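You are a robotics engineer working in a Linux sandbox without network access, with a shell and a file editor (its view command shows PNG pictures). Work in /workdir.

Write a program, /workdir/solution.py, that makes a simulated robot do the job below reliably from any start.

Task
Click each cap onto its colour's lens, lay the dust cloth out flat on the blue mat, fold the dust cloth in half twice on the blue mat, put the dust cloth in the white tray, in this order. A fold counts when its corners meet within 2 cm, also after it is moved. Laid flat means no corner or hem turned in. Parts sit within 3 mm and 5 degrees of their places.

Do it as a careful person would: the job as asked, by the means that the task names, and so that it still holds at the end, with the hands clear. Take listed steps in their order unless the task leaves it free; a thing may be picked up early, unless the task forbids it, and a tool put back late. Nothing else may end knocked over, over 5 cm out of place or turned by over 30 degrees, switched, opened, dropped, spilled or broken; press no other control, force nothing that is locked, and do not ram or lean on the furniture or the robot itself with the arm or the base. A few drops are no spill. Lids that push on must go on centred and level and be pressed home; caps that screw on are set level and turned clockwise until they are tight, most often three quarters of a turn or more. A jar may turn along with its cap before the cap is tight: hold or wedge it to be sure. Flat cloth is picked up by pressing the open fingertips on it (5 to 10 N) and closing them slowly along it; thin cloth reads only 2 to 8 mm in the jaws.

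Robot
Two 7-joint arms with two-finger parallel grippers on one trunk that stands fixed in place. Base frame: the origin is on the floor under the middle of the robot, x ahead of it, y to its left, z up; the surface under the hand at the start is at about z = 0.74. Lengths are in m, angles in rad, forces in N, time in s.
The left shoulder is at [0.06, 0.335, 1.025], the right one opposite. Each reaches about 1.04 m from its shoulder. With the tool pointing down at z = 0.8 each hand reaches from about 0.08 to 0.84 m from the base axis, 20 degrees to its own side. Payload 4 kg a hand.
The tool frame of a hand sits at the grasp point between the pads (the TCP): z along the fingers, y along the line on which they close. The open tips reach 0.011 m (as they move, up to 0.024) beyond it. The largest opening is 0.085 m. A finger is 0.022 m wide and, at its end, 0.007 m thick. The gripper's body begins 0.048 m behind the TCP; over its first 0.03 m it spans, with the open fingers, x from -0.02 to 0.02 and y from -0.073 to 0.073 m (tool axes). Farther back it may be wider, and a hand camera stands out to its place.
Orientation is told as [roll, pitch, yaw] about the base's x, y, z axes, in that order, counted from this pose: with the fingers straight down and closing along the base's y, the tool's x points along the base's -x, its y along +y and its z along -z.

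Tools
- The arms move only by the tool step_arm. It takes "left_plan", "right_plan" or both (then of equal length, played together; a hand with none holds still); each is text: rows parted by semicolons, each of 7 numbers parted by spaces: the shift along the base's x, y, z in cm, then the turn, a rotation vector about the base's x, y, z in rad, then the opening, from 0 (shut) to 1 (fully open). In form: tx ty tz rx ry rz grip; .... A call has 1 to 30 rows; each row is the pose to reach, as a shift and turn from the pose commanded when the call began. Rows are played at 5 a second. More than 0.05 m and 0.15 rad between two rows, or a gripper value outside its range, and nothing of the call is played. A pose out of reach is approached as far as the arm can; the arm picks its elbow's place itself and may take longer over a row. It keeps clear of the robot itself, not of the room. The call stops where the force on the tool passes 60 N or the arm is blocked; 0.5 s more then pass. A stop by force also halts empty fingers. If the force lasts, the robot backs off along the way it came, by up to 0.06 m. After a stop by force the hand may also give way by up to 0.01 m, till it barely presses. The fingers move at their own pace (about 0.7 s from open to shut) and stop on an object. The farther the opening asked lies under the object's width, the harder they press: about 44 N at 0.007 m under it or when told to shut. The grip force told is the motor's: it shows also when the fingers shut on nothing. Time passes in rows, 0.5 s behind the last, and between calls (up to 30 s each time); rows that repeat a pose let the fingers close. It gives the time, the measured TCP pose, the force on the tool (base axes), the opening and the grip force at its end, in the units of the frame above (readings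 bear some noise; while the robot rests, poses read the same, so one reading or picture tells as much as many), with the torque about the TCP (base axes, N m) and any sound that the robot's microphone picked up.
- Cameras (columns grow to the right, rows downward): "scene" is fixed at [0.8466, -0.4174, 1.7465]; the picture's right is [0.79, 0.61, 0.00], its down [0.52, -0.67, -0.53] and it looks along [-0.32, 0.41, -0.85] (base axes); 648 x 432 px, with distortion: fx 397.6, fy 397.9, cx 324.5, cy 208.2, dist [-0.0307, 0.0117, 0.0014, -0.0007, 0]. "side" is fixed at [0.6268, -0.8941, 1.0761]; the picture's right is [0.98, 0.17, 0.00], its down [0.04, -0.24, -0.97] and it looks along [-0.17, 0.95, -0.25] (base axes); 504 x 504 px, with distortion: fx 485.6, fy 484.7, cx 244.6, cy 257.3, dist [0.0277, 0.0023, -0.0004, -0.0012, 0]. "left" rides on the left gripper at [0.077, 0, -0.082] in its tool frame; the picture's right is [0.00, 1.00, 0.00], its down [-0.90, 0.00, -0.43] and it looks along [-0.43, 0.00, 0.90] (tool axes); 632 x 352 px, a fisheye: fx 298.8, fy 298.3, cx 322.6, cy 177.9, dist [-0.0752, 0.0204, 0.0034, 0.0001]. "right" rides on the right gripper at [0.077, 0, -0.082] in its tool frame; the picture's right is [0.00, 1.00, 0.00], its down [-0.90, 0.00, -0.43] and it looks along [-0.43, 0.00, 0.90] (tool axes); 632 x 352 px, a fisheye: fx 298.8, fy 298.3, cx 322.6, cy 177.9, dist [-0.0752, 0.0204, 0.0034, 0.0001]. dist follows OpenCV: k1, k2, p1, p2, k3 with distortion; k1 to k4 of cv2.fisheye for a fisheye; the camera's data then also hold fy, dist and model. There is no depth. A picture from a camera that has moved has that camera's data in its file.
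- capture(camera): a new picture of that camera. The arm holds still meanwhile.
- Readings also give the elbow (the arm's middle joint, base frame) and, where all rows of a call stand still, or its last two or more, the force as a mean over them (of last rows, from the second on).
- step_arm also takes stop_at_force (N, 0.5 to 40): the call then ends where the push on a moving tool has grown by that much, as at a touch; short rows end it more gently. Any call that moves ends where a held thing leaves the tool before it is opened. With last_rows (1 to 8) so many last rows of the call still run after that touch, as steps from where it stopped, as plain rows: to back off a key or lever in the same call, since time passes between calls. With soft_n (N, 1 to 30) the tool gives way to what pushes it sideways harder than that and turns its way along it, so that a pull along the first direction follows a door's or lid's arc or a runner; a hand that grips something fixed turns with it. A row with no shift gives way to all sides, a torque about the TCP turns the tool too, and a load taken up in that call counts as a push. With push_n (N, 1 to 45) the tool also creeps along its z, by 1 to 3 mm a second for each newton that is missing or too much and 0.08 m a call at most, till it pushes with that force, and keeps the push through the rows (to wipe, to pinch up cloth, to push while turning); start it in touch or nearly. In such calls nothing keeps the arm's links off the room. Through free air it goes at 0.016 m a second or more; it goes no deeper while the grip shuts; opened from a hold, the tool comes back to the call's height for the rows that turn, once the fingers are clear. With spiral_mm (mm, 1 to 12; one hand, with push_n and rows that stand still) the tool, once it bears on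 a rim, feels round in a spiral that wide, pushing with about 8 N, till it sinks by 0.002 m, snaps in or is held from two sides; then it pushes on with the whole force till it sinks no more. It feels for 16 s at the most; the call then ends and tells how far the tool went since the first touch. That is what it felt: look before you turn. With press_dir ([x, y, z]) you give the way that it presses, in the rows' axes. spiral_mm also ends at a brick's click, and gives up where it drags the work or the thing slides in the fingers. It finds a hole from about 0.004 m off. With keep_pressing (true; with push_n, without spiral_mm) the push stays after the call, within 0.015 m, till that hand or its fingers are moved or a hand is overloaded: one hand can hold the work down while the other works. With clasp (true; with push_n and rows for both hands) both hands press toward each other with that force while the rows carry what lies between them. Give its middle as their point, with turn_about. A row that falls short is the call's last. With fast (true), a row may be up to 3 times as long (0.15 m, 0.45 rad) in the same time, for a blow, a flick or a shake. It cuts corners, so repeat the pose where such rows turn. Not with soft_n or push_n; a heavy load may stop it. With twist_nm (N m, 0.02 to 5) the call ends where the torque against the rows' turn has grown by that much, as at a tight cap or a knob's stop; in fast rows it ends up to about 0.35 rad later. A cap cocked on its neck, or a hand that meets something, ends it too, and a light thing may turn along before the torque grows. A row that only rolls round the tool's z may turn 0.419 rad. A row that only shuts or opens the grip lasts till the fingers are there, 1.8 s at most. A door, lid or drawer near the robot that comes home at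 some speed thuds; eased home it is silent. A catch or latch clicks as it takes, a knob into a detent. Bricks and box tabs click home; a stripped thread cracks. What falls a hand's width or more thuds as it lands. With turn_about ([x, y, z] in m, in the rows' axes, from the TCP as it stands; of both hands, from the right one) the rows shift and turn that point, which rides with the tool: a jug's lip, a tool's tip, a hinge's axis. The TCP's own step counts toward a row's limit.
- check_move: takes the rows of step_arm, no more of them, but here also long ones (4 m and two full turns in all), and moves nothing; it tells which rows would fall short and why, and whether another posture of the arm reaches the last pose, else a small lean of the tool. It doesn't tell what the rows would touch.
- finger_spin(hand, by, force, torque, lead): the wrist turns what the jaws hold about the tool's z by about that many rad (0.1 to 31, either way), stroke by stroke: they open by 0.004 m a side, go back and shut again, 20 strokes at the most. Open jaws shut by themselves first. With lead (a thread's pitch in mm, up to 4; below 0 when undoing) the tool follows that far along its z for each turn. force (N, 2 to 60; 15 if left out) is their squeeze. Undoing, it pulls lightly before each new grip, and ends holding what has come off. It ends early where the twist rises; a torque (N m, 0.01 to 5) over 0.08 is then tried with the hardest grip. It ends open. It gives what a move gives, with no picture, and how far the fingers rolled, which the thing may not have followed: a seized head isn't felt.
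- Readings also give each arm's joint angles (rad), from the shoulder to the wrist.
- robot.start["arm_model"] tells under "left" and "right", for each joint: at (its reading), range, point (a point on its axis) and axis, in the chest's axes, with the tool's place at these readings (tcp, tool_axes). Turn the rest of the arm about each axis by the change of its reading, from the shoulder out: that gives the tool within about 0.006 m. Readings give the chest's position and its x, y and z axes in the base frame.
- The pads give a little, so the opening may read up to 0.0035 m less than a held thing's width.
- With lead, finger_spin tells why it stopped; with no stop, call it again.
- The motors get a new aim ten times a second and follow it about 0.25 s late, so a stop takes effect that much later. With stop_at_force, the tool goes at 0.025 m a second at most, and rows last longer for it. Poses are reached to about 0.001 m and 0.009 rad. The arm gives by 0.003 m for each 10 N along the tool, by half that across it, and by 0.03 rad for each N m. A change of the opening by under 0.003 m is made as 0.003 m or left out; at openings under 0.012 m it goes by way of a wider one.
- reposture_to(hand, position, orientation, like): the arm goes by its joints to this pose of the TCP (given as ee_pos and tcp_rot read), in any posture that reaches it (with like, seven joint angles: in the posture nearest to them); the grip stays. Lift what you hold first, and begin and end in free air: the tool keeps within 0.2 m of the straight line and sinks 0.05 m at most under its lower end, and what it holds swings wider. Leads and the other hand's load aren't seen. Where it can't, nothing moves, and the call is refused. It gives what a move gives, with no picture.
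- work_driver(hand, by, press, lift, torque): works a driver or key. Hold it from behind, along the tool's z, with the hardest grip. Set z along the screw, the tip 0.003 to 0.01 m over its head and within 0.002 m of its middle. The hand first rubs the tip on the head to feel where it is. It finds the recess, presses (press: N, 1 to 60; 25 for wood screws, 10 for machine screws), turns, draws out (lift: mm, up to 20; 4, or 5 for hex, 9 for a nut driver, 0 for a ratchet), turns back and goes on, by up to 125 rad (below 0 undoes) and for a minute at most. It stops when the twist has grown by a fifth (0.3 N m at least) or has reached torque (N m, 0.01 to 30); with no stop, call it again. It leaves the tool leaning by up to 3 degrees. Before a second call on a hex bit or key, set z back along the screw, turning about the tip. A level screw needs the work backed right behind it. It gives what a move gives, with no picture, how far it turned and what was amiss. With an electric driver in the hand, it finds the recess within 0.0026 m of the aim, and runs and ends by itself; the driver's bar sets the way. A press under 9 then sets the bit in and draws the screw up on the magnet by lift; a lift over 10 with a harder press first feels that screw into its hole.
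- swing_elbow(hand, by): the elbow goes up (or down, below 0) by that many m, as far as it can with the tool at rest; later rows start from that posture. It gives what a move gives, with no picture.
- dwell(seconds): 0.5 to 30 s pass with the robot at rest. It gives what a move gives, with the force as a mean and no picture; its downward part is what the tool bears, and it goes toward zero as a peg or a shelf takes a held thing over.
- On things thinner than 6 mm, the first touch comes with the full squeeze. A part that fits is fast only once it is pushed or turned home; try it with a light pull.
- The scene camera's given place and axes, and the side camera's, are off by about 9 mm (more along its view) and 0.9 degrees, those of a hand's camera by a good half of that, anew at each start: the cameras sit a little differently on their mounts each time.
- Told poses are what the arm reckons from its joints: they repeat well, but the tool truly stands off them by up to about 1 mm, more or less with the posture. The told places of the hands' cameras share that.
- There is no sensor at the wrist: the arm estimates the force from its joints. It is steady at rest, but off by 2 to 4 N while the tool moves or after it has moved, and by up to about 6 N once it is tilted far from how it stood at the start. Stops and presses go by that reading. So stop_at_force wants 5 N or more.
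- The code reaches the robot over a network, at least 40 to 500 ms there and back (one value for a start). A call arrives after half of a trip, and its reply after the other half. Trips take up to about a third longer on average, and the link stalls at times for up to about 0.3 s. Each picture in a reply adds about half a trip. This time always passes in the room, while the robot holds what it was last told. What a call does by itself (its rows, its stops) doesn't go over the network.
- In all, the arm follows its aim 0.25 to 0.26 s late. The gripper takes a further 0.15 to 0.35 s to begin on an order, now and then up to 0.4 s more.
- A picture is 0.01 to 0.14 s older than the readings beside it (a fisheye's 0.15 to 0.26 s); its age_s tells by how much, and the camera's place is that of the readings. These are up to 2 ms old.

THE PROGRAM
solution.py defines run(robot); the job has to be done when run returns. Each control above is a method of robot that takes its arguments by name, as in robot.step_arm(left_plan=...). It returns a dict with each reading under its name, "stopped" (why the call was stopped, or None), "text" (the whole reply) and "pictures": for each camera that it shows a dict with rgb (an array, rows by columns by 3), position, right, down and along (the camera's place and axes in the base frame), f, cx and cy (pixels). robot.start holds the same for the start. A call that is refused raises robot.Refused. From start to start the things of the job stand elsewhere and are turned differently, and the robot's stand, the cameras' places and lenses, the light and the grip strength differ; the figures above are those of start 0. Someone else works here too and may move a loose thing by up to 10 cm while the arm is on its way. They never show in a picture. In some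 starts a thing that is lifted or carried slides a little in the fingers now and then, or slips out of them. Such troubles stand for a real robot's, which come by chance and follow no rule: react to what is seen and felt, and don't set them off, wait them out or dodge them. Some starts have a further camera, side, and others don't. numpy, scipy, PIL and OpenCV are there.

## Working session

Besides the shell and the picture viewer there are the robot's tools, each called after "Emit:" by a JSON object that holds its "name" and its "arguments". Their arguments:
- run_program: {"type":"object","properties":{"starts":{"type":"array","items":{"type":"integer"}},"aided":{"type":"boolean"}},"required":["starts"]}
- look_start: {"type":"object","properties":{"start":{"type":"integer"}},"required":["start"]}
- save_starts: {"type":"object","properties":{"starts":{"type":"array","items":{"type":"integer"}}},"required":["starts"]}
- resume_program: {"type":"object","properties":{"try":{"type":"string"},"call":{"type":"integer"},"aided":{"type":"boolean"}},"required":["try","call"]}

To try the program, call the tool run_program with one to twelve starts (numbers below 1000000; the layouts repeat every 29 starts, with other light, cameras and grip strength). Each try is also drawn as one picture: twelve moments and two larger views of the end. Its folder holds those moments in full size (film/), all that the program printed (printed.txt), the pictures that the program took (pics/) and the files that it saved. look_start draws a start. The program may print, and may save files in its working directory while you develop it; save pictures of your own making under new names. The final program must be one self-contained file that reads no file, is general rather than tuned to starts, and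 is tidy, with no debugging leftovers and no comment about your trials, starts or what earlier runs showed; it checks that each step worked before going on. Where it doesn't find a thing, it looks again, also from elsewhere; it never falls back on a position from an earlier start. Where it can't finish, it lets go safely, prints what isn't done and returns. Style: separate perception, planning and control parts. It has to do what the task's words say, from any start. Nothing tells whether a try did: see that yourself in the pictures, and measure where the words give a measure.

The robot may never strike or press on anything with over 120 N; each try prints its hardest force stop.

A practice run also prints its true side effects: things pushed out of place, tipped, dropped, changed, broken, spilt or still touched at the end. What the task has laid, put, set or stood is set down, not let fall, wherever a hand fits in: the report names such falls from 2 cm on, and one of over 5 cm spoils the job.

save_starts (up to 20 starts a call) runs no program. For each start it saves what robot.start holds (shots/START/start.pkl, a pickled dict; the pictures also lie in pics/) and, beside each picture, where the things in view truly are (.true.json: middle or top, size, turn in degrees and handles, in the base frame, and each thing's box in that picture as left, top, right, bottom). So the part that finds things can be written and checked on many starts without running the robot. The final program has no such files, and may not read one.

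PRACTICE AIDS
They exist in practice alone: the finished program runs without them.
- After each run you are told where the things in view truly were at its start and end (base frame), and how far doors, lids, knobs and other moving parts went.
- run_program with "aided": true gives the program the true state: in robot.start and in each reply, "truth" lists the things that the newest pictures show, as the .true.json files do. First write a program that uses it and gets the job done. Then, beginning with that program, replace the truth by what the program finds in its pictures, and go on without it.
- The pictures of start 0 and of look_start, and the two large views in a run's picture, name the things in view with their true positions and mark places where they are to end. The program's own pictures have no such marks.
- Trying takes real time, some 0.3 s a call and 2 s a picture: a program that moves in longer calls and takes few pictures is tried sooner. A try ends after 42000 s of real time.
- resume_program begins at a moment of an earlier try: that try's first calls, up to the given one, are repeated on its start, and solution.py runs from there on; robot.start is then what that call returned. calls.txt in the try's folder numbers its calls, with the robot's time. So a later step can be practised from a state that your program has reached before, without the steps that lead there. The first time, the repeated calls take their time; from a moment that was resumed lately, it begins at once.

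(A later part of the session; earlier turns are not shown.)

View /workdir/v/a.png

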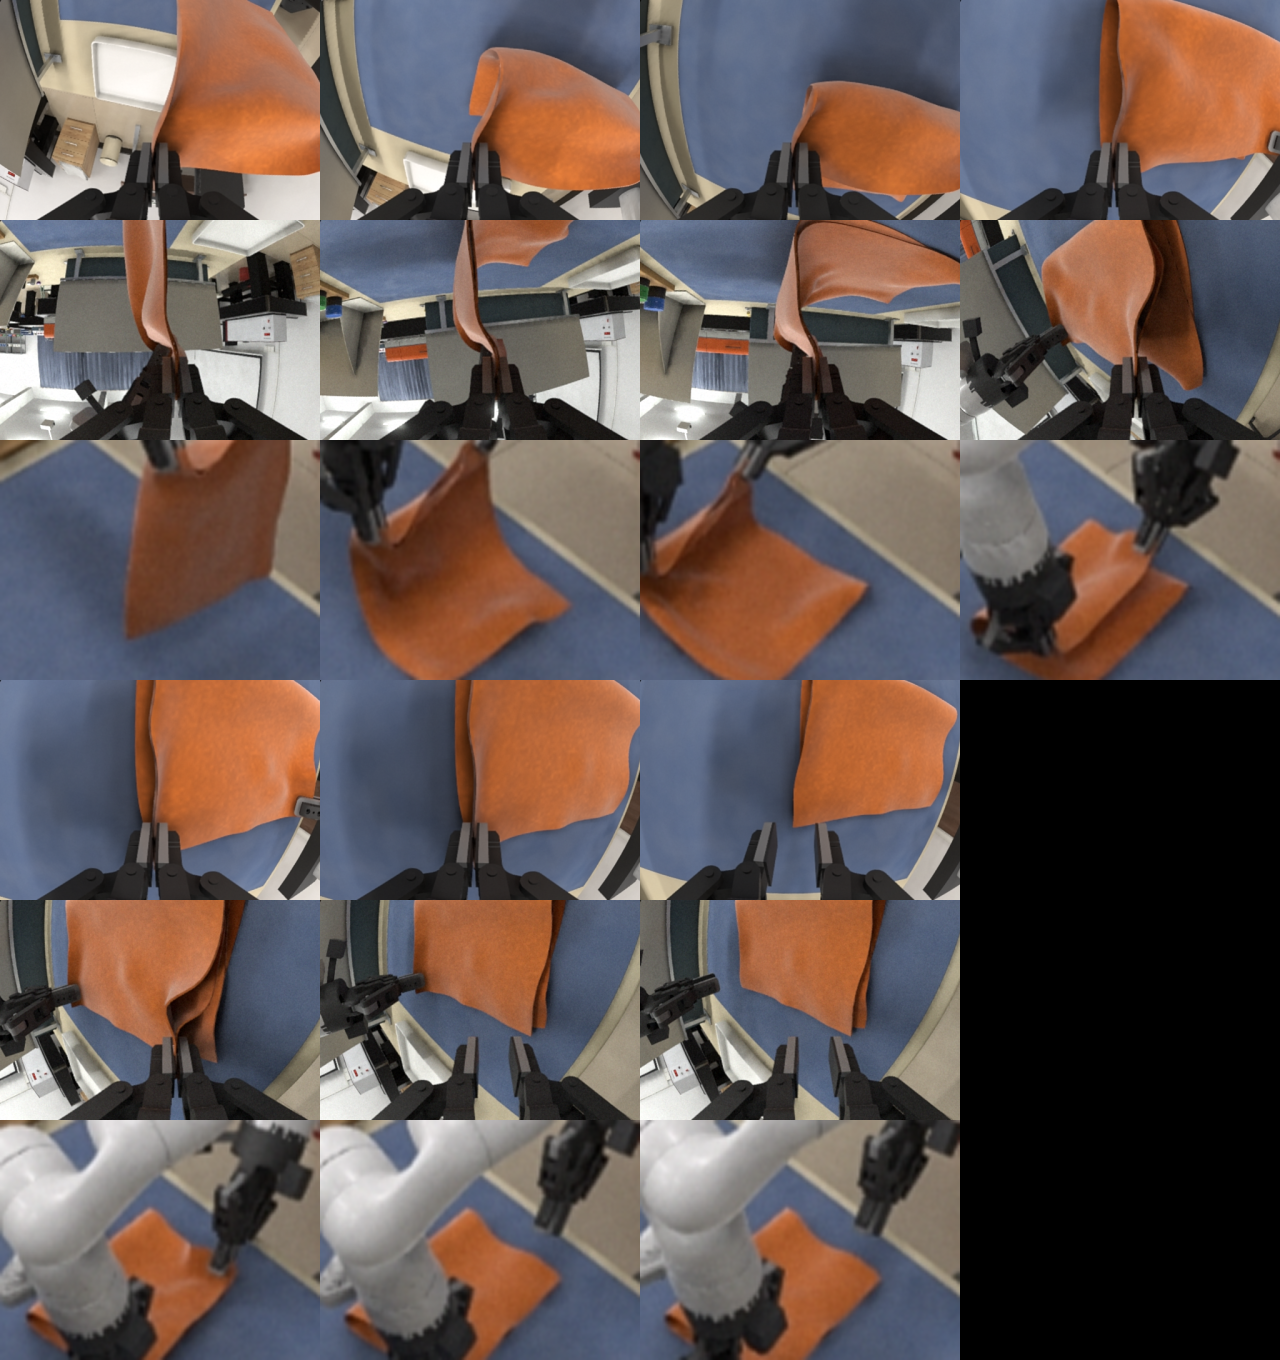

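```bash
cd /workdir; wc -l src/*.py; cat mk.sh; cat src/24_clothplan.py
```

```text
   68 src/00_head.py
   97 src/10_see.py
  124 src/12_table.py
  172 src/14_caps.py
  162 src/16_cloth.py
   45 src/18_tray.py
  109 src/20_kin.py
   20 src/21_survey.py
   70 src/22_capplan.py
  332 src/24_clothplan.py
  118 src/30_arms.py
   37 src/35_site.py
  212 src/40_capjob.py
  307 src/50_clothjob.py
   28 src/60_run.py
   96 src/90_dev.py
 1997 total
#!/bin/bash
# mk.sh exp.py : library + experiment -> solution.py
cd /workdir; cat src/[0-8]*.py src/90_dev.py $1 > solution.py; python3 -m py_compile solution.py


# ---------------------------------------------------------------------------
# Planning: where to take hold of the cloth
# ---------------------------------------------------------------------------

SIDE = {"left": 1, "right": -1}
CORNER_INSET = np.array([0.02, 0.013])
CORNER_OPENING = 0.45
# A pinch on the lying cloth: the fingers close at xy, along the edge there.
Nip = namedtuple("Nip", "xy yaw tilt opening")


def overview_pose(hand, mat):
    return Pose(np.array([mat.x - 0.06, mat.y + SIDE[hand] * 0.16, TABLE_Z + 0.33]), tool(SIDE[hand] * np.pi / 2, -0.25), 1)


def aside_pose(hand, mat):
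    return Pose(np.array([mat.x - 0.2, SIDE[hand] * 0.45, TABLE_Z + 0.28]), tool(SIDE[hand] * np.pi / 2), 1)


def looking_pose(xy, yaw, height):
    """The pose whose camera looks down on a place, clear of the fingers."""
    return Pose(point(xy + 0.054 * heading(yaw), TABLE_Z + height), tool(yaw, -0.25), 1)


def tray_poses(mat):
    """For each hand, a pose from which its camera sees the table to the left of the mat."""
    beside = mat.middle + [-0.03, mat.width / 2 + 0.14]
    return {"left": looking_pose(beside, np.pi / 2, 0.3),
            "right": tips_at("right", beside - [0.06, 0.28], 0.27, tool(np.pi / 2, 0.15), 1)}


def nip_at(hand, xy, yaw, opening):
    """The pinch in reach, both fingertips level, that tilts and turns least from a yaw; None where there is none."""
    options = [(turned, tilt) for turned in (0, -0.17, 0.17, -0.35, 0.35) for tilt in np.arange(-0.75, 0.31, 0.025)]
    for turned, tilt in sorted(options, key=lambda option: 0.35 * abs(option[0]) + abs(option[1])):
        nip = Nip(xy, yaw + turned, tilt, opening)
        if wrist_distance(hand, *nip_pose(nip, 0.04)[:2]) <= WRIST_REACH + 0.005:
            return nip
    return None


def nip_pose(nip, height):
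    """The pose with the fingers' lowest edges at a height over the pinch."""
    R = tool(nip.yaw, nip.tilt)
    past = FINGER_HALF_WIDTH * np.clip(nip.tilt / 0.3, -1, 1) * np.cos(nip.tilt) * heading(nip.yaw)
    edge = FINGER_HALF_WIDTH * abs(np.sin(nip.tilt))
    return Pose(point(nip.xy + past, MAT_Z + height + edge) - TIP_AHEAD * R[:, 2], R, nip.opening)


def corner_nip(hand, corner):
    """The pinch at a corner, and the turn that brings its trailing edge round toward the robot."""
    trailing = corner.ahead if hand == "left" else corner.behind
    xy = corner.xy + CORNER_INSET @ [heading(trailing), heading(trailing + SIDE[hand] * np.pi / 2)]
    swing = wrap(np.pi - trailing)

    def room(nip):
        first = winding(hand, nip_pose(nip, 0))
        last = winding(hand, Pose(np.array([0.6, SIDE[hand] * 0.13, 0.85]), tool(nip.yaw + swing), 0))
        return min(abs(wrap(first)), abs(wrap(last)), 0.5) - max(nip.tilt, 0) - 9 * (abs(last - first + swing) > np.pi) - 0.01 * first

    nips = [nip for way in (1, -1) if (nip := nip_at(hand, xy, trailing + way * np.pi / 2, CORNER_OPENING))]
    if not nips:
        return None
    nip = max(nips, key=room)
    return nip._replace(tilt=min(nip.tilt, -0.3)) if hand == "left" else nip, swing


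def short_edge(corners):
    """The two corners, by hand, that most likely end one short edge of the cloth, and can be held uncrossed."""
    pairs = []
    for right in corners:
        for left in corners:
            way = left.xy - right.xy
            span, across = np.linalg.norm(way), azimuth(way)
            if 0.11 < span < CLOTH_SIZE[1] + 0.015 and corner_nip("left", left) and corner_nip("right", right):
                twist = abs(wrap(right.ahead - across)) + abs(wrap(left.behind - across - np.pi))
                crossed = max(0, abs(wrap(across - np.pi / 2)) - 1.6)
                pairs.append((left.flaw + right.flaw + twist + 5 * crossed, len(pairs), {"left": left, "right": right}))
    DEBUG["pairs"] = [round(p[0], 2) for p in sorted(pairs)]  # DEV
    return min(pairs)[2] if pairs else None


# ---------------------------------------------------------------------------
# Planning: ways for the held cloth
# ---------------------------------------------------------------------------

class SpreadPlan:
    """Hangs the cloth by two corners in front of the table and draws it over the edge on to the mat."""

    def __init__(self, corners, mat):
        self.nips, self.swings = ({hand: corner_nip(hand, corners[hand])[k] for hand in HANDS} for k in (0, 1))
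        self.origin = np.array([mat.x - mat.length / 2, np.clip(0, mat.y - 0.04, mat.y + 0.04)])
        self.across = azimuth(corners["left"].xy - corners["right"].xy)

    def making_room(self, hand):
        """Where the hand that has its corner waits, leaning away from the other corner."""
        nip = self.nips[hand]
        toward = self.across + (np.pi if hand == "left" else 0)
        return tips_at(hand, nip.xy, 0.03, leaned(tool(nip.yaw), toward, 0.45))

    def both(self, ahead, height, lean, grip=0.0, share=1.0, half_span=CLOTH_SIZE[1] / 2 - CORNER_INSET[1] - 0.003):
        across = heading(np.pi / 2 + (1 - share) * wrap(self.across - np.pi / 2))
        return {hand: tips_at(hand, self.origin + [ahead, 0] + SIDE[hand] * half_span * across, height,
                              leaned(tool(self.nips[hand].yaw + share * self.swings[hand]), 0, lean), grip)
                for hand in HANDS}

    def hang(self):
        return [self.both(0.13, 0.18, 0, share=0.6, half_span=0.12), self.both(0.03, 0.36, -0.25), self.both(-0.045, 0.36, -0.3)]

    def lay(self):
        """Ends with a small step back, so that the leading hem does not roll under."""
        return [self.both(-0.045, 0.30, -0.3), self.both(0.025, 0.28, -0.15), self.both(0.265, 0.06, 0.25),
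                self.both(0.425, 0.035, 0.3), self.both(0.415, 0.007, 0.3)]

    def release(self):
        return [self.both(0.415, 0.05, 0.3, 0.3)]


def loose_end(outline, mat, toward):
    """A hand, and its pinch on the part of the cloth that juts out farthest toward an azimuth."""
    inner = outline.chart.xy[outline.depths > min(0.02, 0.7 * outline.depths.max())]
    for xy in inner[np.argsort(-inner @ heading(toward))][::50]:
        hand = "left" if xy[1] > mat.y else "right"
        if xy[0] > mat.x - mat.length / 2 + 0.015 and (nip := nip_at(hand, xy, SIDE[hand] * np.pi / 2, CORNER_OPENING)):
            return hand, nip
    raise Trouble("no part of the cloth is in reach")


def trailing_way(hand, pose, mat):
    """Lets the cloth hang out from one hand, and trails it down across the mat."""
    R = tool(azimuth(-pose.R[:, 0]))
    stops = [(tips_of(pose)[:2] - mat.middle, 0.36), ([-0.05, -0.1 * SIDE[hand]], 0.4), ([0.02, 0.17 * SIDE[hand]], 0.015)]
    return [{hand: tips_at(hand, mat.middle + xy, height, R)} for xy, height in stops]


def stroke(hand, start, end):
    """The shut fingertips' places at the two ends of a slide."""
    nip = nip_at(hand, max(start, end, key=lambda xy: np.linalg.norm(xy - SHOULDER[hand][:2])), np.pi, 0)
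    if nip is None:
        raise Trouble("a corner is out of reach")
    return [nip._replace(xy=xy, tilt=min(nip.tilt, -0.3)) for xy in (start, end)]


def drawing_strokes(outline, mat):
    """Strokes that draw the cloth by two corners to the mat's free end: it gets taut, and what is turned under rolls out."""
    sheet = outline.sheet(CLOTH_SIZE)
    end = 1 if sheet.x < mat.x else -1
    goal = np.array([mat.x + end * (mat.length / 2 - 0.012), np.clip(sheet.y, mat.y - 0.07, mat.y + 0.07)])
    strokes = {}
    for hand in HANDS:
        outward = np.array([end, SIDE[hand]])
        corner, inset = outline.border[np.argmax(outline.border @ (outward @ sheet.axes))], 0.013 * outward @ sheet.axes
        strokes[hand] = stroke(hand, corner - inset, goal + [0, SIDE[hand] * (CLOTH_SIZE[1] / 2 + 0.004)] - inset)
    return strokes


EDGE_INSET = 0.02
EDGE_OPENING = 0.5
FOLD_YAW = np.radians(20)
OVERHANG = 0.033


class FirstFoldPlan:
    """Lifts the cloth by the middles of its long edges, so that it hangs in halves, and lays it down aslant.

    The two left corners end up just over the table's edge, where a finger can get under both.
    """

    def __init__(self, corners, mat, table_edge):
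        near_right, far_right, far_left, near_left = corners
        self.nips = {}
        for hand, near, far in (("left", near_left, far_left), ("right", near_right, far_right)):
            yaw = azimuth(far - near) + SIDE[hand] * np.pi / 2
            self.nips[hand] = nip_at(hand, (near + far) / 2 - EDGE_INSET * heading(yaw), yaw, EDGE_OPENING)
        self.half_span = np.linalg.norm(self.nips["left"].xy - self.nips["right"].xy) / 2 - 0.001
        overhanging = np.array([table_edge - OVERHANG, min(0.15, mat.y + 0.17)])
        self.goal = Rectangle(*(overhanging + HALF_SIZE * [0.5, -0.5] @ Rectangle(0, 0, FOLD_YAW, 0, 0).axes), FOLD_YAW, *HALF_SIZE)

    def both(self, ahead, height, lean, grip=0.0):
        crease = self.goal.length / 2 - 0.0235 + ahead
        return {hand: tips_at(hand, self.goal.middle + np.array([crease, SIDE[hand] * self.half_span]) @ self.goal.axes, height,
                              leaned(tool(FOLD_YAW + SIDE[hand] * np.pi / 2), FOLD_YAW, -lean), grip) for hand in HANDS}

    def hang(self):
        return [self.both(0, 0.2, 0.1), self.both(-0.27, 0.2, 0.25), self.both(-0.26, 0.14, 0.25)]

    def lay(self):
        return [self.both(-0.056, 0.04, 0.3), self.both(0, 0.01, 0.45)]

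    def release(self):
        return [{"right": self.both(0.025, 0.05, 0.45, 0.3)["right"]}]


SCOOP_INSET = 0.016
SCOOP_LEAN = 1.35
SCOOP_OPENING = 0.6
SCOOP_LOSS = 0.016
LANDING_LEAN = -0.15
# Shares of the way across, and the hands' heights there: just enough to peel the cloth up to its middle.
FLIP_ARC = ([0, 0.025, 0.1, 0.25, 0.4, 0.6, 0.8, 0.95], [0.01, 0.047, 0.081, 0.106, 0.099, 0.073, 0.047, 0.031])

TUNE = dict(ry=0.02, ly=0.023, lx=0.0, arc=FLIP_ARC[1])


class Scoop:
    """Takes the layers that hang over the table's edge at a place of their hem: one finger comes up from below."""

    def __init__(self, hand, hem, yaw, table_edge, lean=SCOOP_LEAN):
        self.hand, self.yaw, self.lean, self.along = hand, yaw, lean, heading(yaw)
        self.overhang = (table_edge - 0.01 - hem[0]) / self.along[0]
        self.spot = hem + self.overhang * self.along

    def axes(self, lean, roll=0.0):
        return turn(self.yaw * UP) @ leaned(tool(np.pi / 2 - roll), 0, lean)

    def lower_finger_at(self, back, z, R=None, grip=SCOOP_OPENING):
        R = self.axes(SCOOP_LEAN) if R is None else R
        upward = R[:, 1] * np.sign(R[2, 1])
        tip = point(self.spot - back * self.along, z)
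        return {self.hand: Pose(tip + upward * grip * FULL_OPENING / 2 - tip_ahead(grip) * R[:, 2], R, grip)}

    def approach(self):
        return [self.lower_finger_at(back, TABLE_Z + height) for back, height in ((0.04, 0.02), (0.035, -0.031), (0, -0.031))]

    def close(self):
        return [self.lower_finger_at(0.002, TABLE_Z - 0.005),
                *(self.lower_finger_at(0.003, TABLE_Z + 0.008, self.axes(self.lean), grip) for grip in (0.4, 0.25, 0.1, 0, 0, 0))]


class SecondFoldPlan:
    """The right hand takes the overhanging corners and turns them over; the left, still on the crease, goes along."""

    def __init__(self, half, table_edge):
        self.along, across = half.axes
        self.corner = Rectangle(*half.corners[0], half.yaw, 0, 0)
        self.held = None
        self.scoop = Scoop("right", half.corners[3] - SCOOP_INSET * across, half.yaw, table_edge)

    def approach(self):
        """Rolls the wrist the way round that leaves it room for the fold."""
        scoop = self.scoop
        return [{"right": tips_at("right", [0.45, scoop.spot[1] - 0.1], 0.17, tool(-np.pi / 2), SCOOP_OPENING)},
                scoop.lower_finger_at(0.01, TABLE_Z + 0.12, scoop.axes(0.9, np.pi)),
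                {"right": Pose(point(scoop.spot - 0.03 * self.along, TABLE_Z + 0.12), scoop.axes(1.0, np.pi / 2), SCOOP_OPENING)},
                scoop.lower_finger_at(0.03, TABLE_Z + 0.08, scoop.axes(1.1)), *scoop.approach()]

    def note_holds(self, places):
        self.held = {hand: (xy - self.corner.middle) @ self.corner.axes.T for hand, xy in places.items()}

    def note_corners(self, left, right):
        """The lower half is dragged a little by the upper one; the hands' way goes by where its corners are."""
        self.corner = Rectangle(*right, azimuth(left - right), 0, 0)

    def over(self, share, height, least_lean=0.7):
        """Both hands a share of the way from where they held the upper half to over the lower half's corners."""
        corner, held = self.corner, self.held
        inserted = self.scoop.overhang - SCOOP_LOSS
        landings = {"right": [inserted, TUNE["ry"]], "left": [inserted + held["left"][0] - held["right"][0] - 0.003 + TUNE["lx"], TUNE["ly"]]}
        right, left = (corner.middle + (held[hand] + share * (landings[hand] - held[hand])) @ corner.axes for hand in landings)
        roll = min(np.pi, 1.2 * np.arccos(1 - 2 * share))
        R = turn((corner.yaw - self.scoop.yaw) * UP) @ self.scoop.axes(max(least_lean, SCOOP_LEAN - 0.5 * roll), roll)
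        return {"right": Pose(point(right, MAT_Z + 0.003 + height) - TIP_AHEAD * R[:, 2], R, 0),
                "left": tips_at("left", left, height - 0.014 * np.sin(roll),
                                leaned(tool(corner.yaw + np.pi / 2 + roll), corner.yaw, -0.45))}

    def flip(self, first, last):
        """A part of the arc, between two angles."""
        return [self.over(share, np.interp(share, FLIP_ARC[0], TUNE["arc"]))
                for share in (1 - np.cos(np.arange(first, last + 0.01, 0.135))) / 2]

    def land(self):
        return [self.over(1, 0.022, 0.5), self.over(1, 0.009, LANDING_LEAN)]

    def release(self, poses):
        """The left hand lets go first. The right one's front finger stays over the corners while the other opens away from them."""
        left, right = poses["left"], poses["right"]
        pin = point(tips_of(right), MAT_Z + 0.007)
        ways = [Pose(pin - grip * FULL_OPENING / 2 * right.R[:, 1] - tip_ahead(grip) * right.R[:, 2], right.R, grip)
                for grip in (0, 0.15, 0.2, 0.25, 0.3, 0.35, 0.4, 0.4, 0.4)]
        return [{"left": tips_at("left", tips_of(left)[:2] + 0.025 * self.corner.axes[0], 0.05, left.R, 0.3)},
                *({"right": pose} for pose in ways), {"right": ways[-1]._replace(p=ways[-1].p + 0.04 * UP)}]


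SHIFT_OPENING = 0.7
STOW_YAW = -0.15
HOLD_INSET = 0.033
HOLD_LEAN = 0.85


def shifting(folded, goal, spot):
    """Both open fingertips of the left hand press on the layers at a spot, so that these turn and slide as one."""
    places = (Rectangle(*np.average([folded, goal], 0, [1 - share, share])) for share in (0, 0, *np.linspace(0, 1, 18), 1))
    return {"left": [tips_at("left", place.middle + spot @ place.axes, 0.002, tool(place.yaw + np.pi), SHIFT_OPENING)
                     for place in places]}


class StowPlan:
    """The left hand slides the folded cloth over the table's edge, takes all four layers by their corners, and lays it in the tray."""

    def __init__(self, folded, table_edge):
        self.folded = folded
        hem = np.array([table_edge - OVERHANG, np.clip(folded.y - 0.02, -0.15, 0.1)])
        middle = hem + (QUARTER_SIZE / 2 - [0, HOLD_INSET]) @ Rectangle(0, 0, STOW_YAW, 0, 0).axes
        self.goal = Rectangle(*middle, STOW_YAW, *QUARTER_SIZE)
        self.scoop = Scoop("left", hem, STOW_YAW, table_edge, HOLD_LEAN)

    def to_edge(self):
        return shifting(self.folded, self.goal, np.array([-0.041, -0.025]))

    def approach(self):
        return [self.scoop.lower_finger_at(0.03, TABLE_Z + 0.1, self.scoop.axes(0.8)), *self.scoop.approach()]

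    def hang(self):
        return [{"left": tips_at("left", self.scoop.spot + ahead * self.scoop.along, height, self.scoop.axes(lean))}
                for ahead, height, lean in ((0.01, 0.06, HOLD_LEAN), (0.06, 0.16, 0.7), (0.13, 0.27, 0.6))]

    @staticmethod
    def at(tray, ahead, height, grip=0.0):
        aside = np.interp(ahead, [-0.08, 0.085], [-0.036, -0.008])
        return {"left": tips_at("left", tray.middle + [ahead, aside] @ tray.axes, height,
                                leaned(tool(tray.yaw + np.pi / 2), tray.yaw, 0.6), grip, TRAY_FLOOR_Z)}

    def carry(self, tray):
        return [self.at(tray, 0, 0.27)]

    def lay(self, tray):
        return [self.at(tray, *stop) for stop in ((0.085, 0.25), (0.085, 0.18), (0.02, 0.12), (-0.055, 0.05), (-0.078, 0.014))]

    def release(self, tray):
        return [self.at(tray, -0.09, 0.065, 0.25)]
```

```bash
cd /workdir; cat src/50_clothjob.py
```

```text
# ---------------------------------------------------------------------------
# Control: the cloth
# ---------------------------------------------------------------------------

PLEAT_WIDTHS = (0.00175, 0.0045)
STACK_WIDTHS = (0.0035, 0.008)
CLOTH_TRIES = 12


class ClothWork:
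    """Both hands spread the cloth, fold it twice and put it in the tray."""

    def __init__(self, arms, site):
        self.arms, self.site, self.mat = arms, site, site.mat
        self.tray = None
        self.folds = 0
        self.spreads = 0
        self.shakes = 0

    def finish(self):
        """Goes on from wherever a trouble has left the cloth; gives the steps that are left undone."""
        for _ in range(CLOTH_TRIES):
            try:
                if self.folds < 2:
                    self.fold_again(self.fold_once(*self.lay_flat()))
                self.stow()
                return []
            except Trouble as trouble:
                print(f"cloth: {trouble}")
                log("TROUBLE", trouble); log_cloth(self.arms, "then")  # DEV
                self.let_go()
        return ["folding the cloth"] * (self.folds < 2) + ["putting the cloth in the tray"]

    def lift(self, hands, height):
        self.arms.follow([{hand: pose._replace(p=pose.p + height * UP) for hand in hands if (pose := self.arms.pose(hand))}])

    def rise(self):
        """Lifts the hands that are near the table."""
        low = [hand for hand in HANDS if self.arms.pose(hand).p[2] < TABLE_Z + 0.12]
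        if low:
            self.lift(low, 0.07)

    def slip_off(self, hand):
        """Opens a hand and draws it back along its fingers."""
        pose = self.arms.pose(hand)
        pose = pose._replace(grip=max(pose.grip, 0.3))
        back = pose._replace(p=pose.p - 0.045 * pose.R[:, 2])
        self.arms.follow([{hand: pose}, {hand: back}, {hand: back._replace(p=point(back.p, max(back.p[2], TABLE_Z + 0.16)))}])

    def let_go(self):
        """Sets down what the hands hold, and takes them clear, as far as each of these moves succeeds."""
        aloft = [hand for hand in HANDS if self.arms.holds(hand) and tips_of(self.arms.pose(hand))[2] > MAT_Z + 0.05][:1]
        others = sorted((hand for hand in HANDS if hand not in aloft), key=lambda hand: -SIDE[hand] * self.arms.pose(hand).p[1])
        for move, hands in ((self.slip_off, others), (self.step_aside, others), (self.trail, aloft)):
            for hand in hands:
                with suppress(Trouble):
                    move(hand)

    def step_aside(self, hand):
        self.arms.straighten(hand, aside_pose(hand, self.mat))

    def trail(self, hand):
        self.arms.follow(trailing_way(hand, self.arms.pose(hand), self.mat), step=0.035)
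        self.slip_off(hand)
        self.folds = 0

    def carry(self, ways, step):
        """Moves the held cloth, and checks that the hands still have it."""
        self.arms.follow(ways, step=step)
        if not all(self.arms.holds(hand) for hand in ways[0]):
            raise Trouble("it has left the fingers")

    def look_over(self):
        """Lifts both hands over the mat and takes their pictures."""
        self.rise()
        self.arms.travel({hand: overview_pose(hand, self.mat) for hand in HANDS})
        views = self.arms.look(*HANDS)
        log_cloth(self.arms, "overview")  # DEV
        return views

    def overview(self):
        """The cloth's outline; once it has been on its way to the tray, it is looked for there too."""
        views = self.look_over()
        return Outline(views + self.look_at_tray() if self.tray else views, self.mat)

    def press_along(self, strokes, outline, radius):
        """Presses the fingertips on the cloth, if it still lies as it did, and keeps them pressed through some poses."""
        starts = {hand: poses[0] for hand, poses in strokes.items()}
        self.arms.travel({hand: pose._replace(p=pose.p + 0.046 * UP) for hand, pose in starts.items()})
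        self.arms.follow([starts], stop_at_force=15)
        if not all(outline.matches(view, tips_of(pose)[:2], radius) for view, pose in zip(self.arms.look(*starts), starts.values())):
            log(" match", DEBUG["match"])  # DEV
            raise Trouble("it has been moved")
        self.arms.play({hand: [pose._replace(p=pose.p + self.arms.pose(hand).p - poses[0].p) for pose in poses]
                        for hand, poses in strokes.items()}, push_n=9, press_dir=DOWNWARD)

    def pinch(self, nips, outline, radius):
        self.press_along({hand: [nip_pose(nip, 0.004)._replace(grip=share * nip.opening) for share in (1, 1, 0, 0)]
                          for hand, nip in nips.items()}, outline, radius)
        self.lift(nips, 0.025)
        log(" pinch", DEBUG["match"], [rel_near(self.arms, hand) for hand in nips])  # DEV

    def has_pleat(self, hand):
        return PLEAT_WIDTHS[0] < self.arms.width(hand) < PLEAT_WIDTHS[1]

    def unpinch(self, nips):
        """Sets the pleats down and opens the fingers along the cloth, which smooths them out."""
        self.arms.follow([{hand: nip_pose(nip, 0.003)._replace(grip=0) for hand, nip in nips.items()}])
        self.arms.play({hand: [self.arms.pose(hand)._replace(grip=share * nip.opening) for share in (0, 0, 1)]
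                        for hand, nip in nips.items()}, push_n=5, press_dir=DOWNWARD)
        self.lift(nips, 0.04)

    def take_corner(self, hand, corner):
        """Looks at a corner from close by and pinches it, anew after each miss; gives the corner as it was taken."""
        nip = corner_nip(hand, corner)[0]
        for attempt in range(5):
            self.arms.travel({hand: nip_pose(nip, 0.14)._replace(grip=1)})
            outline = Outline(self.arms.look(hand), self.mat)
            was = corner.xy  # DEV
            corner = outline.corner_near(corner.xy, 0.04)
            if corner is None or corner_nip(hand, corner) is None:
                raise Trouble("a corner is not where it was")
            k = true_corners(self.arms, 0); log(" corner", hand, "%.2f" % corner.flaw, "moved", corner.xy - was, "err", k is not None and min(corner.xy - k[:, :2], key=np.linalg.norm))  # DEV
            nip = corner_nip(hand, corner)[0]
            self.pinch({hand: nip}, outline, 0.05)
            if self.has_pleat(hand) or attempt >= 2 and self.arms.holds(hand):
                return corner
            self.unpinch({hand: nip})
        raise Trouble("the fingers got no hold of a corner")

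    def spread(self, corners):
        self.spreads += 1
        if hand_gap(self.arms.pose("left"), nip_pose(corner_nip("right", corners["right"])[0], 0.14)) < 0.1:
            self.arms.travel({"left": aside_pose("left", self.mat)})
        corners["right"] = self.take_corner("right", corners["right"])
        self.arms.follow([{"right": SpreadPlan(corners, self.mat).making_room("right")}])
        corners["left"] = self.take_corner("left", corners["left"])
        plan = SpreadPlan(corners, self.mat)
        self.carry(plan.hang(), 0.04)
        self.arms.follow(plan.lay(), step=0.025)
        log(" laid", [rel_near(self.arms, hand) for hand in HANDS])  # DEV
        self.arms.follow(plan.release(), step=0.012)

    def shake_out(self, outline):
        """Undoes folds and tangles, each time from another side, so that other corners show."""
        hand, nip = loose_end(outline, self.mat, -2.0 + 2.4 * self.shakes)
        self.shakes += 1
        self.arms.travel({other: aside_pose(other, self.mat) for other in HANDS if other != hand})
        self.pinch({hand: nip}, outline, 0.05)
        if not self.arms.holds(hand):
            raise Trouble("the fingers closed on nothing")
        self.trail(hand)
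        self.spreads = 0

    def slide(self, strokes):
        """Presses the shut fingertips on the cloth and slides it over the mat."""
        self.arms.travel({hand: nip_pose(start, 0.05) for hand, (start, _) in strokes.items()})
        self.arms.follow([{hand: nip_pose(start, 0.004) for hand, (start, _) in strokes.items()}])
        self.arms.play({hand: [between(nip_pose(start, 0.004), nip_pose(end, 0.004), share) for share in (0, 0, *np.linspace(0, 1, 11))]
                        for hand, (start, end) in strokes.items()}, push_n=6, press_dir=DOWNWARD)
        log(" slide", [(a.xy, b.xy - a.xy) for a, b in strokes.values()])  # DEV
        self.lift(strokes, 0.03)

    def lay_flat(self):
        """Works on the cloth till it lies flat; gives its outline and its corners."""
        smoothed = 0
        for _ in range(10):
            outline = self.overview()
            corners = outline.flat_corners()
            log("flat?", corners is not None, DEBUG["flat"], "area %.3f" % (outline.area / CLOTH_SIZE.prod()))  # DEV
            if corners is not None and (smoothed or not self.spreads):
                self.folds = self.spreads = 0
                return outline, corners
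            smoothed = smoothed + 1 if outline.area > 0.9 * CLOTH_SIZE.prod() and smoothed < 3 else 0
            if smoothed:
                self.slide(drawing_strokes(outline, self.mat))
            elif self.folds == 0 and self.spreads < 4 and (corners := short_edge(outline.corners())):
                log("spread", DEBUG["pairs"][:3], [k.xy for k in corners.values()])  # DEV
                self.spread(corners)
            else:
                self.shake_out(outline)
        raise Trouble("it does not lie flat")

    def pinch_middles(self, nips, outline):
        """Pinches the middles of edges, and checks that as much cloth lies on either side of each hand."""
        self.pinch(nips, outline, 0.2)
        for view, hand in zip(self.arms.look(*nips), nips):
            off = off_middle(view, self.mat, tips_of(self.arms.pose(hand))[:2], nips[hand].yaw)
            log(" off", hand, off, DEBUG["ends"])  # DEV
            if not self.has_pleat(hand) or off > 0.006:
                self.unpinch(nips)
                raise Trouble("the fingers missed the middle of an edge")

    def fold_once(self, outline, corners):
        """Leaves the left hand on the crease; gives the rectangle of the halved cloth."""
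        plan = FirstFoldPlan(corners, self.mat, self.site.table_edge)
        self.pinch_middles(plan.nips, outline)
        self.folds = 1
        self.carry(plan.hang(), 0.03)
        self.carry(plan.lay(), 0.025)
        self.arms.follow(plan.release(), step=0.03)
        self.lift(["right"], 0.08)
        self.arms.travel({"right": looking_pose(plan.goal.middle - 0.03 * plan.goal.axes[1], FOLD_YAW + np.pi, 0.26)})
        return self.halved(plan.goal)

    def halved(self, goal):
        outline, beyond = Outline(self.arms.look("right"), self.mat), self.site.table_edge + 0.005
        half = outline.sheet(HALF_SIZE, goal, beyond)
        log_cloth(self.arms, "half"); log("half", np.array(half), outline.fits(half, HALF_SIZE, HALF_PLAY, beyond), DEBUG["fits"])  # DEV
        if not outline.fits(half, HALF_SIZE, HALF_PLAY, beyond):
            raise Trouble("the first fold is askew")
        return half

    def scoop_up(self, plan):
        first, *others = plan.approach()
        self.arms.travel(first)
        self.arms.follow(others)
        self.arms.follow(plan.scoop.close(), step=0.006)
        log(" scoop overhang", plan.scoop.overhang, rel_near(self.arms, plan.scoop.hand))  # DEV

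    def fold_again(self, half):
        plan = SecondFoldPlan(half, self.site.table_edge)
        self.scoop_up(plan)
        if not self.has_pleat("right"):
            raise Trouble("the fingers did not get both corners")
        plan.note_holds({hand: tips_of(self.arms.pose(hand))[:2] for hand in HANDS})
        for first, last in ((0, 1.485), (1.755, 2.7)):
            self.carry(plan.flip(first, last), 0.045)
            plan.note_corners(*(lower_corner(view, near, half.axes * [[-SIDE[hand]], [1]])
                                for hand, view, near in zip(HANDS, self.arms.look(*HANDS), half.corners[[1, 0]])))
            log_stack(self.arms, "rot %.0f moved %s" % (np.degrees(plan.corner.yaw - half.yaw), _fmt((plan.corner.middle - half.corners[0]) @ half.axes.T)), plan.corner)  # DEV
        landing = plan.land()
        self.arms.follow(landing, step=0.015)
        self.arms.follow(plan.release(landing[-1]), step=0.015)
        log_stack(self.arms, "released", plan.corner)  # DEV
        self.folds = 2
        self.lift(HANDS, 0.08)
        self.arms.travel({"left": overview_pose("left", self.mat)})
        self.arms.straighten("right", overview_pose("right", self.mat))

    def quartered(self, outline):
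        """The rectangle of the twice folded cloth."""
        folded = outline.sheet(QUARTER_SIZE)
        log("folded", np.array(folded), "area %.3f" % (4 * outline.area / np.prod(CLOTH_SIZE)), outline.fits(folded, QUARTER_SIZE, QUARTER_PLAY), DEBUG["fits"])  # DEV
        if not outline.fits(folded, QUARTER_SIZE, QUARTER_PLAY):
            self.folds = 1
            raise Trouble("the second fold is askew")
        return folded

    def note_tray(self, hand, view, least):
        """Keeps the tray's place if a view confirms at least that share of its outline; tells whether it does."""
        tray, confirmed = find_tray(view, self.site.mats[hand])
        log("tray", hand, tray and np.array(tray), confirmed, truth(self.arms.reading).get("white tray", {}).get("top"))  # DEV
        if confirmed >= least:
            self.tray = tray
        return confirmed >= least

    def look_at_tray(self):
        """Views of the tray: the left hand's, and the right one's too where that is not enough to tell its place."""
        views = []
        for hand, other in (HANDS, HANDS[::-1]):
            self.arms.travel({other: aside_pose(other, self.mat)})
            self.arms.travel({hand: tray_poses(self.mat)[hand]})
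            views += self.arms.look(hand)
            if self.note_tray(hand, views[-1], 0.7):
                break
        if self.tray is None:
            raise Trouble("the tray is not in sight")
        self.arms.travel({"right": aside_pose("right", self.mat)})
        return views

    def shift(self, stroke, outline):
        self.press_along(stroke, outline, 0.15)
        self.lift(stroke, 0.06)

    def lay_in_tray(self, folded, outline):
        plan = StowPlan(folded, self.site.table_edge)
        gaps(self.arms, "before", folded.yaw)  # DEV
        self.shift(plan.to_edge(), outline)
        gaps(self.arms, "drawn", STOW_YAW); log_stack(self.arms, "at", Rectangle(*plan.goal.corners[0], STOW_YAW, 0, 0))  # DEV
        self.scoop_up(plan)
        gaps(self.arms, "scooped", STOW_YAW)  # DEV
        if not STACK_WIDTHS[0] < self.arms.width("left") < STACK_WIDTHS[1]:
            raise Trouble("the fingers did not get all four corners")
        self.carry(plan.hang() + plan.carry(self.tray), 0.035)
        self.note_tray("left", self.arms.look("left")[0], 0.5)
        self.carry(plan.lay(self.tray), 0.025)
        self.arms.follow(plan.release(self.tray))
        self.rise()

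    def stow(self):
        """Goes on till the cloth is seen folded and all inside the tray."""
        views = self.look_over() + self.look_at_tray()
        for _ in range(4):
            outline = Outline(views, self.mat)
            folded = self.quartered(outline)
            gaps(self.arms, "stow", self.tray.yaw); log("in tray", self.tray.outside(outline.border).max())  # DEV
            if self.tray.outside(outline.border).max() < -0.003:
                return
            if self.tray.outside(folded.middle) < 0:
                self.shift(shifting(folded, self.tray, folded.axes @ (self.tray.middle - folded.middle) / 2), outline)
            else:
                self.lay_in_tray(folded, outline)
            views = self.look_at_tray()
        raise Trouble("it is not all inside the tray")
```

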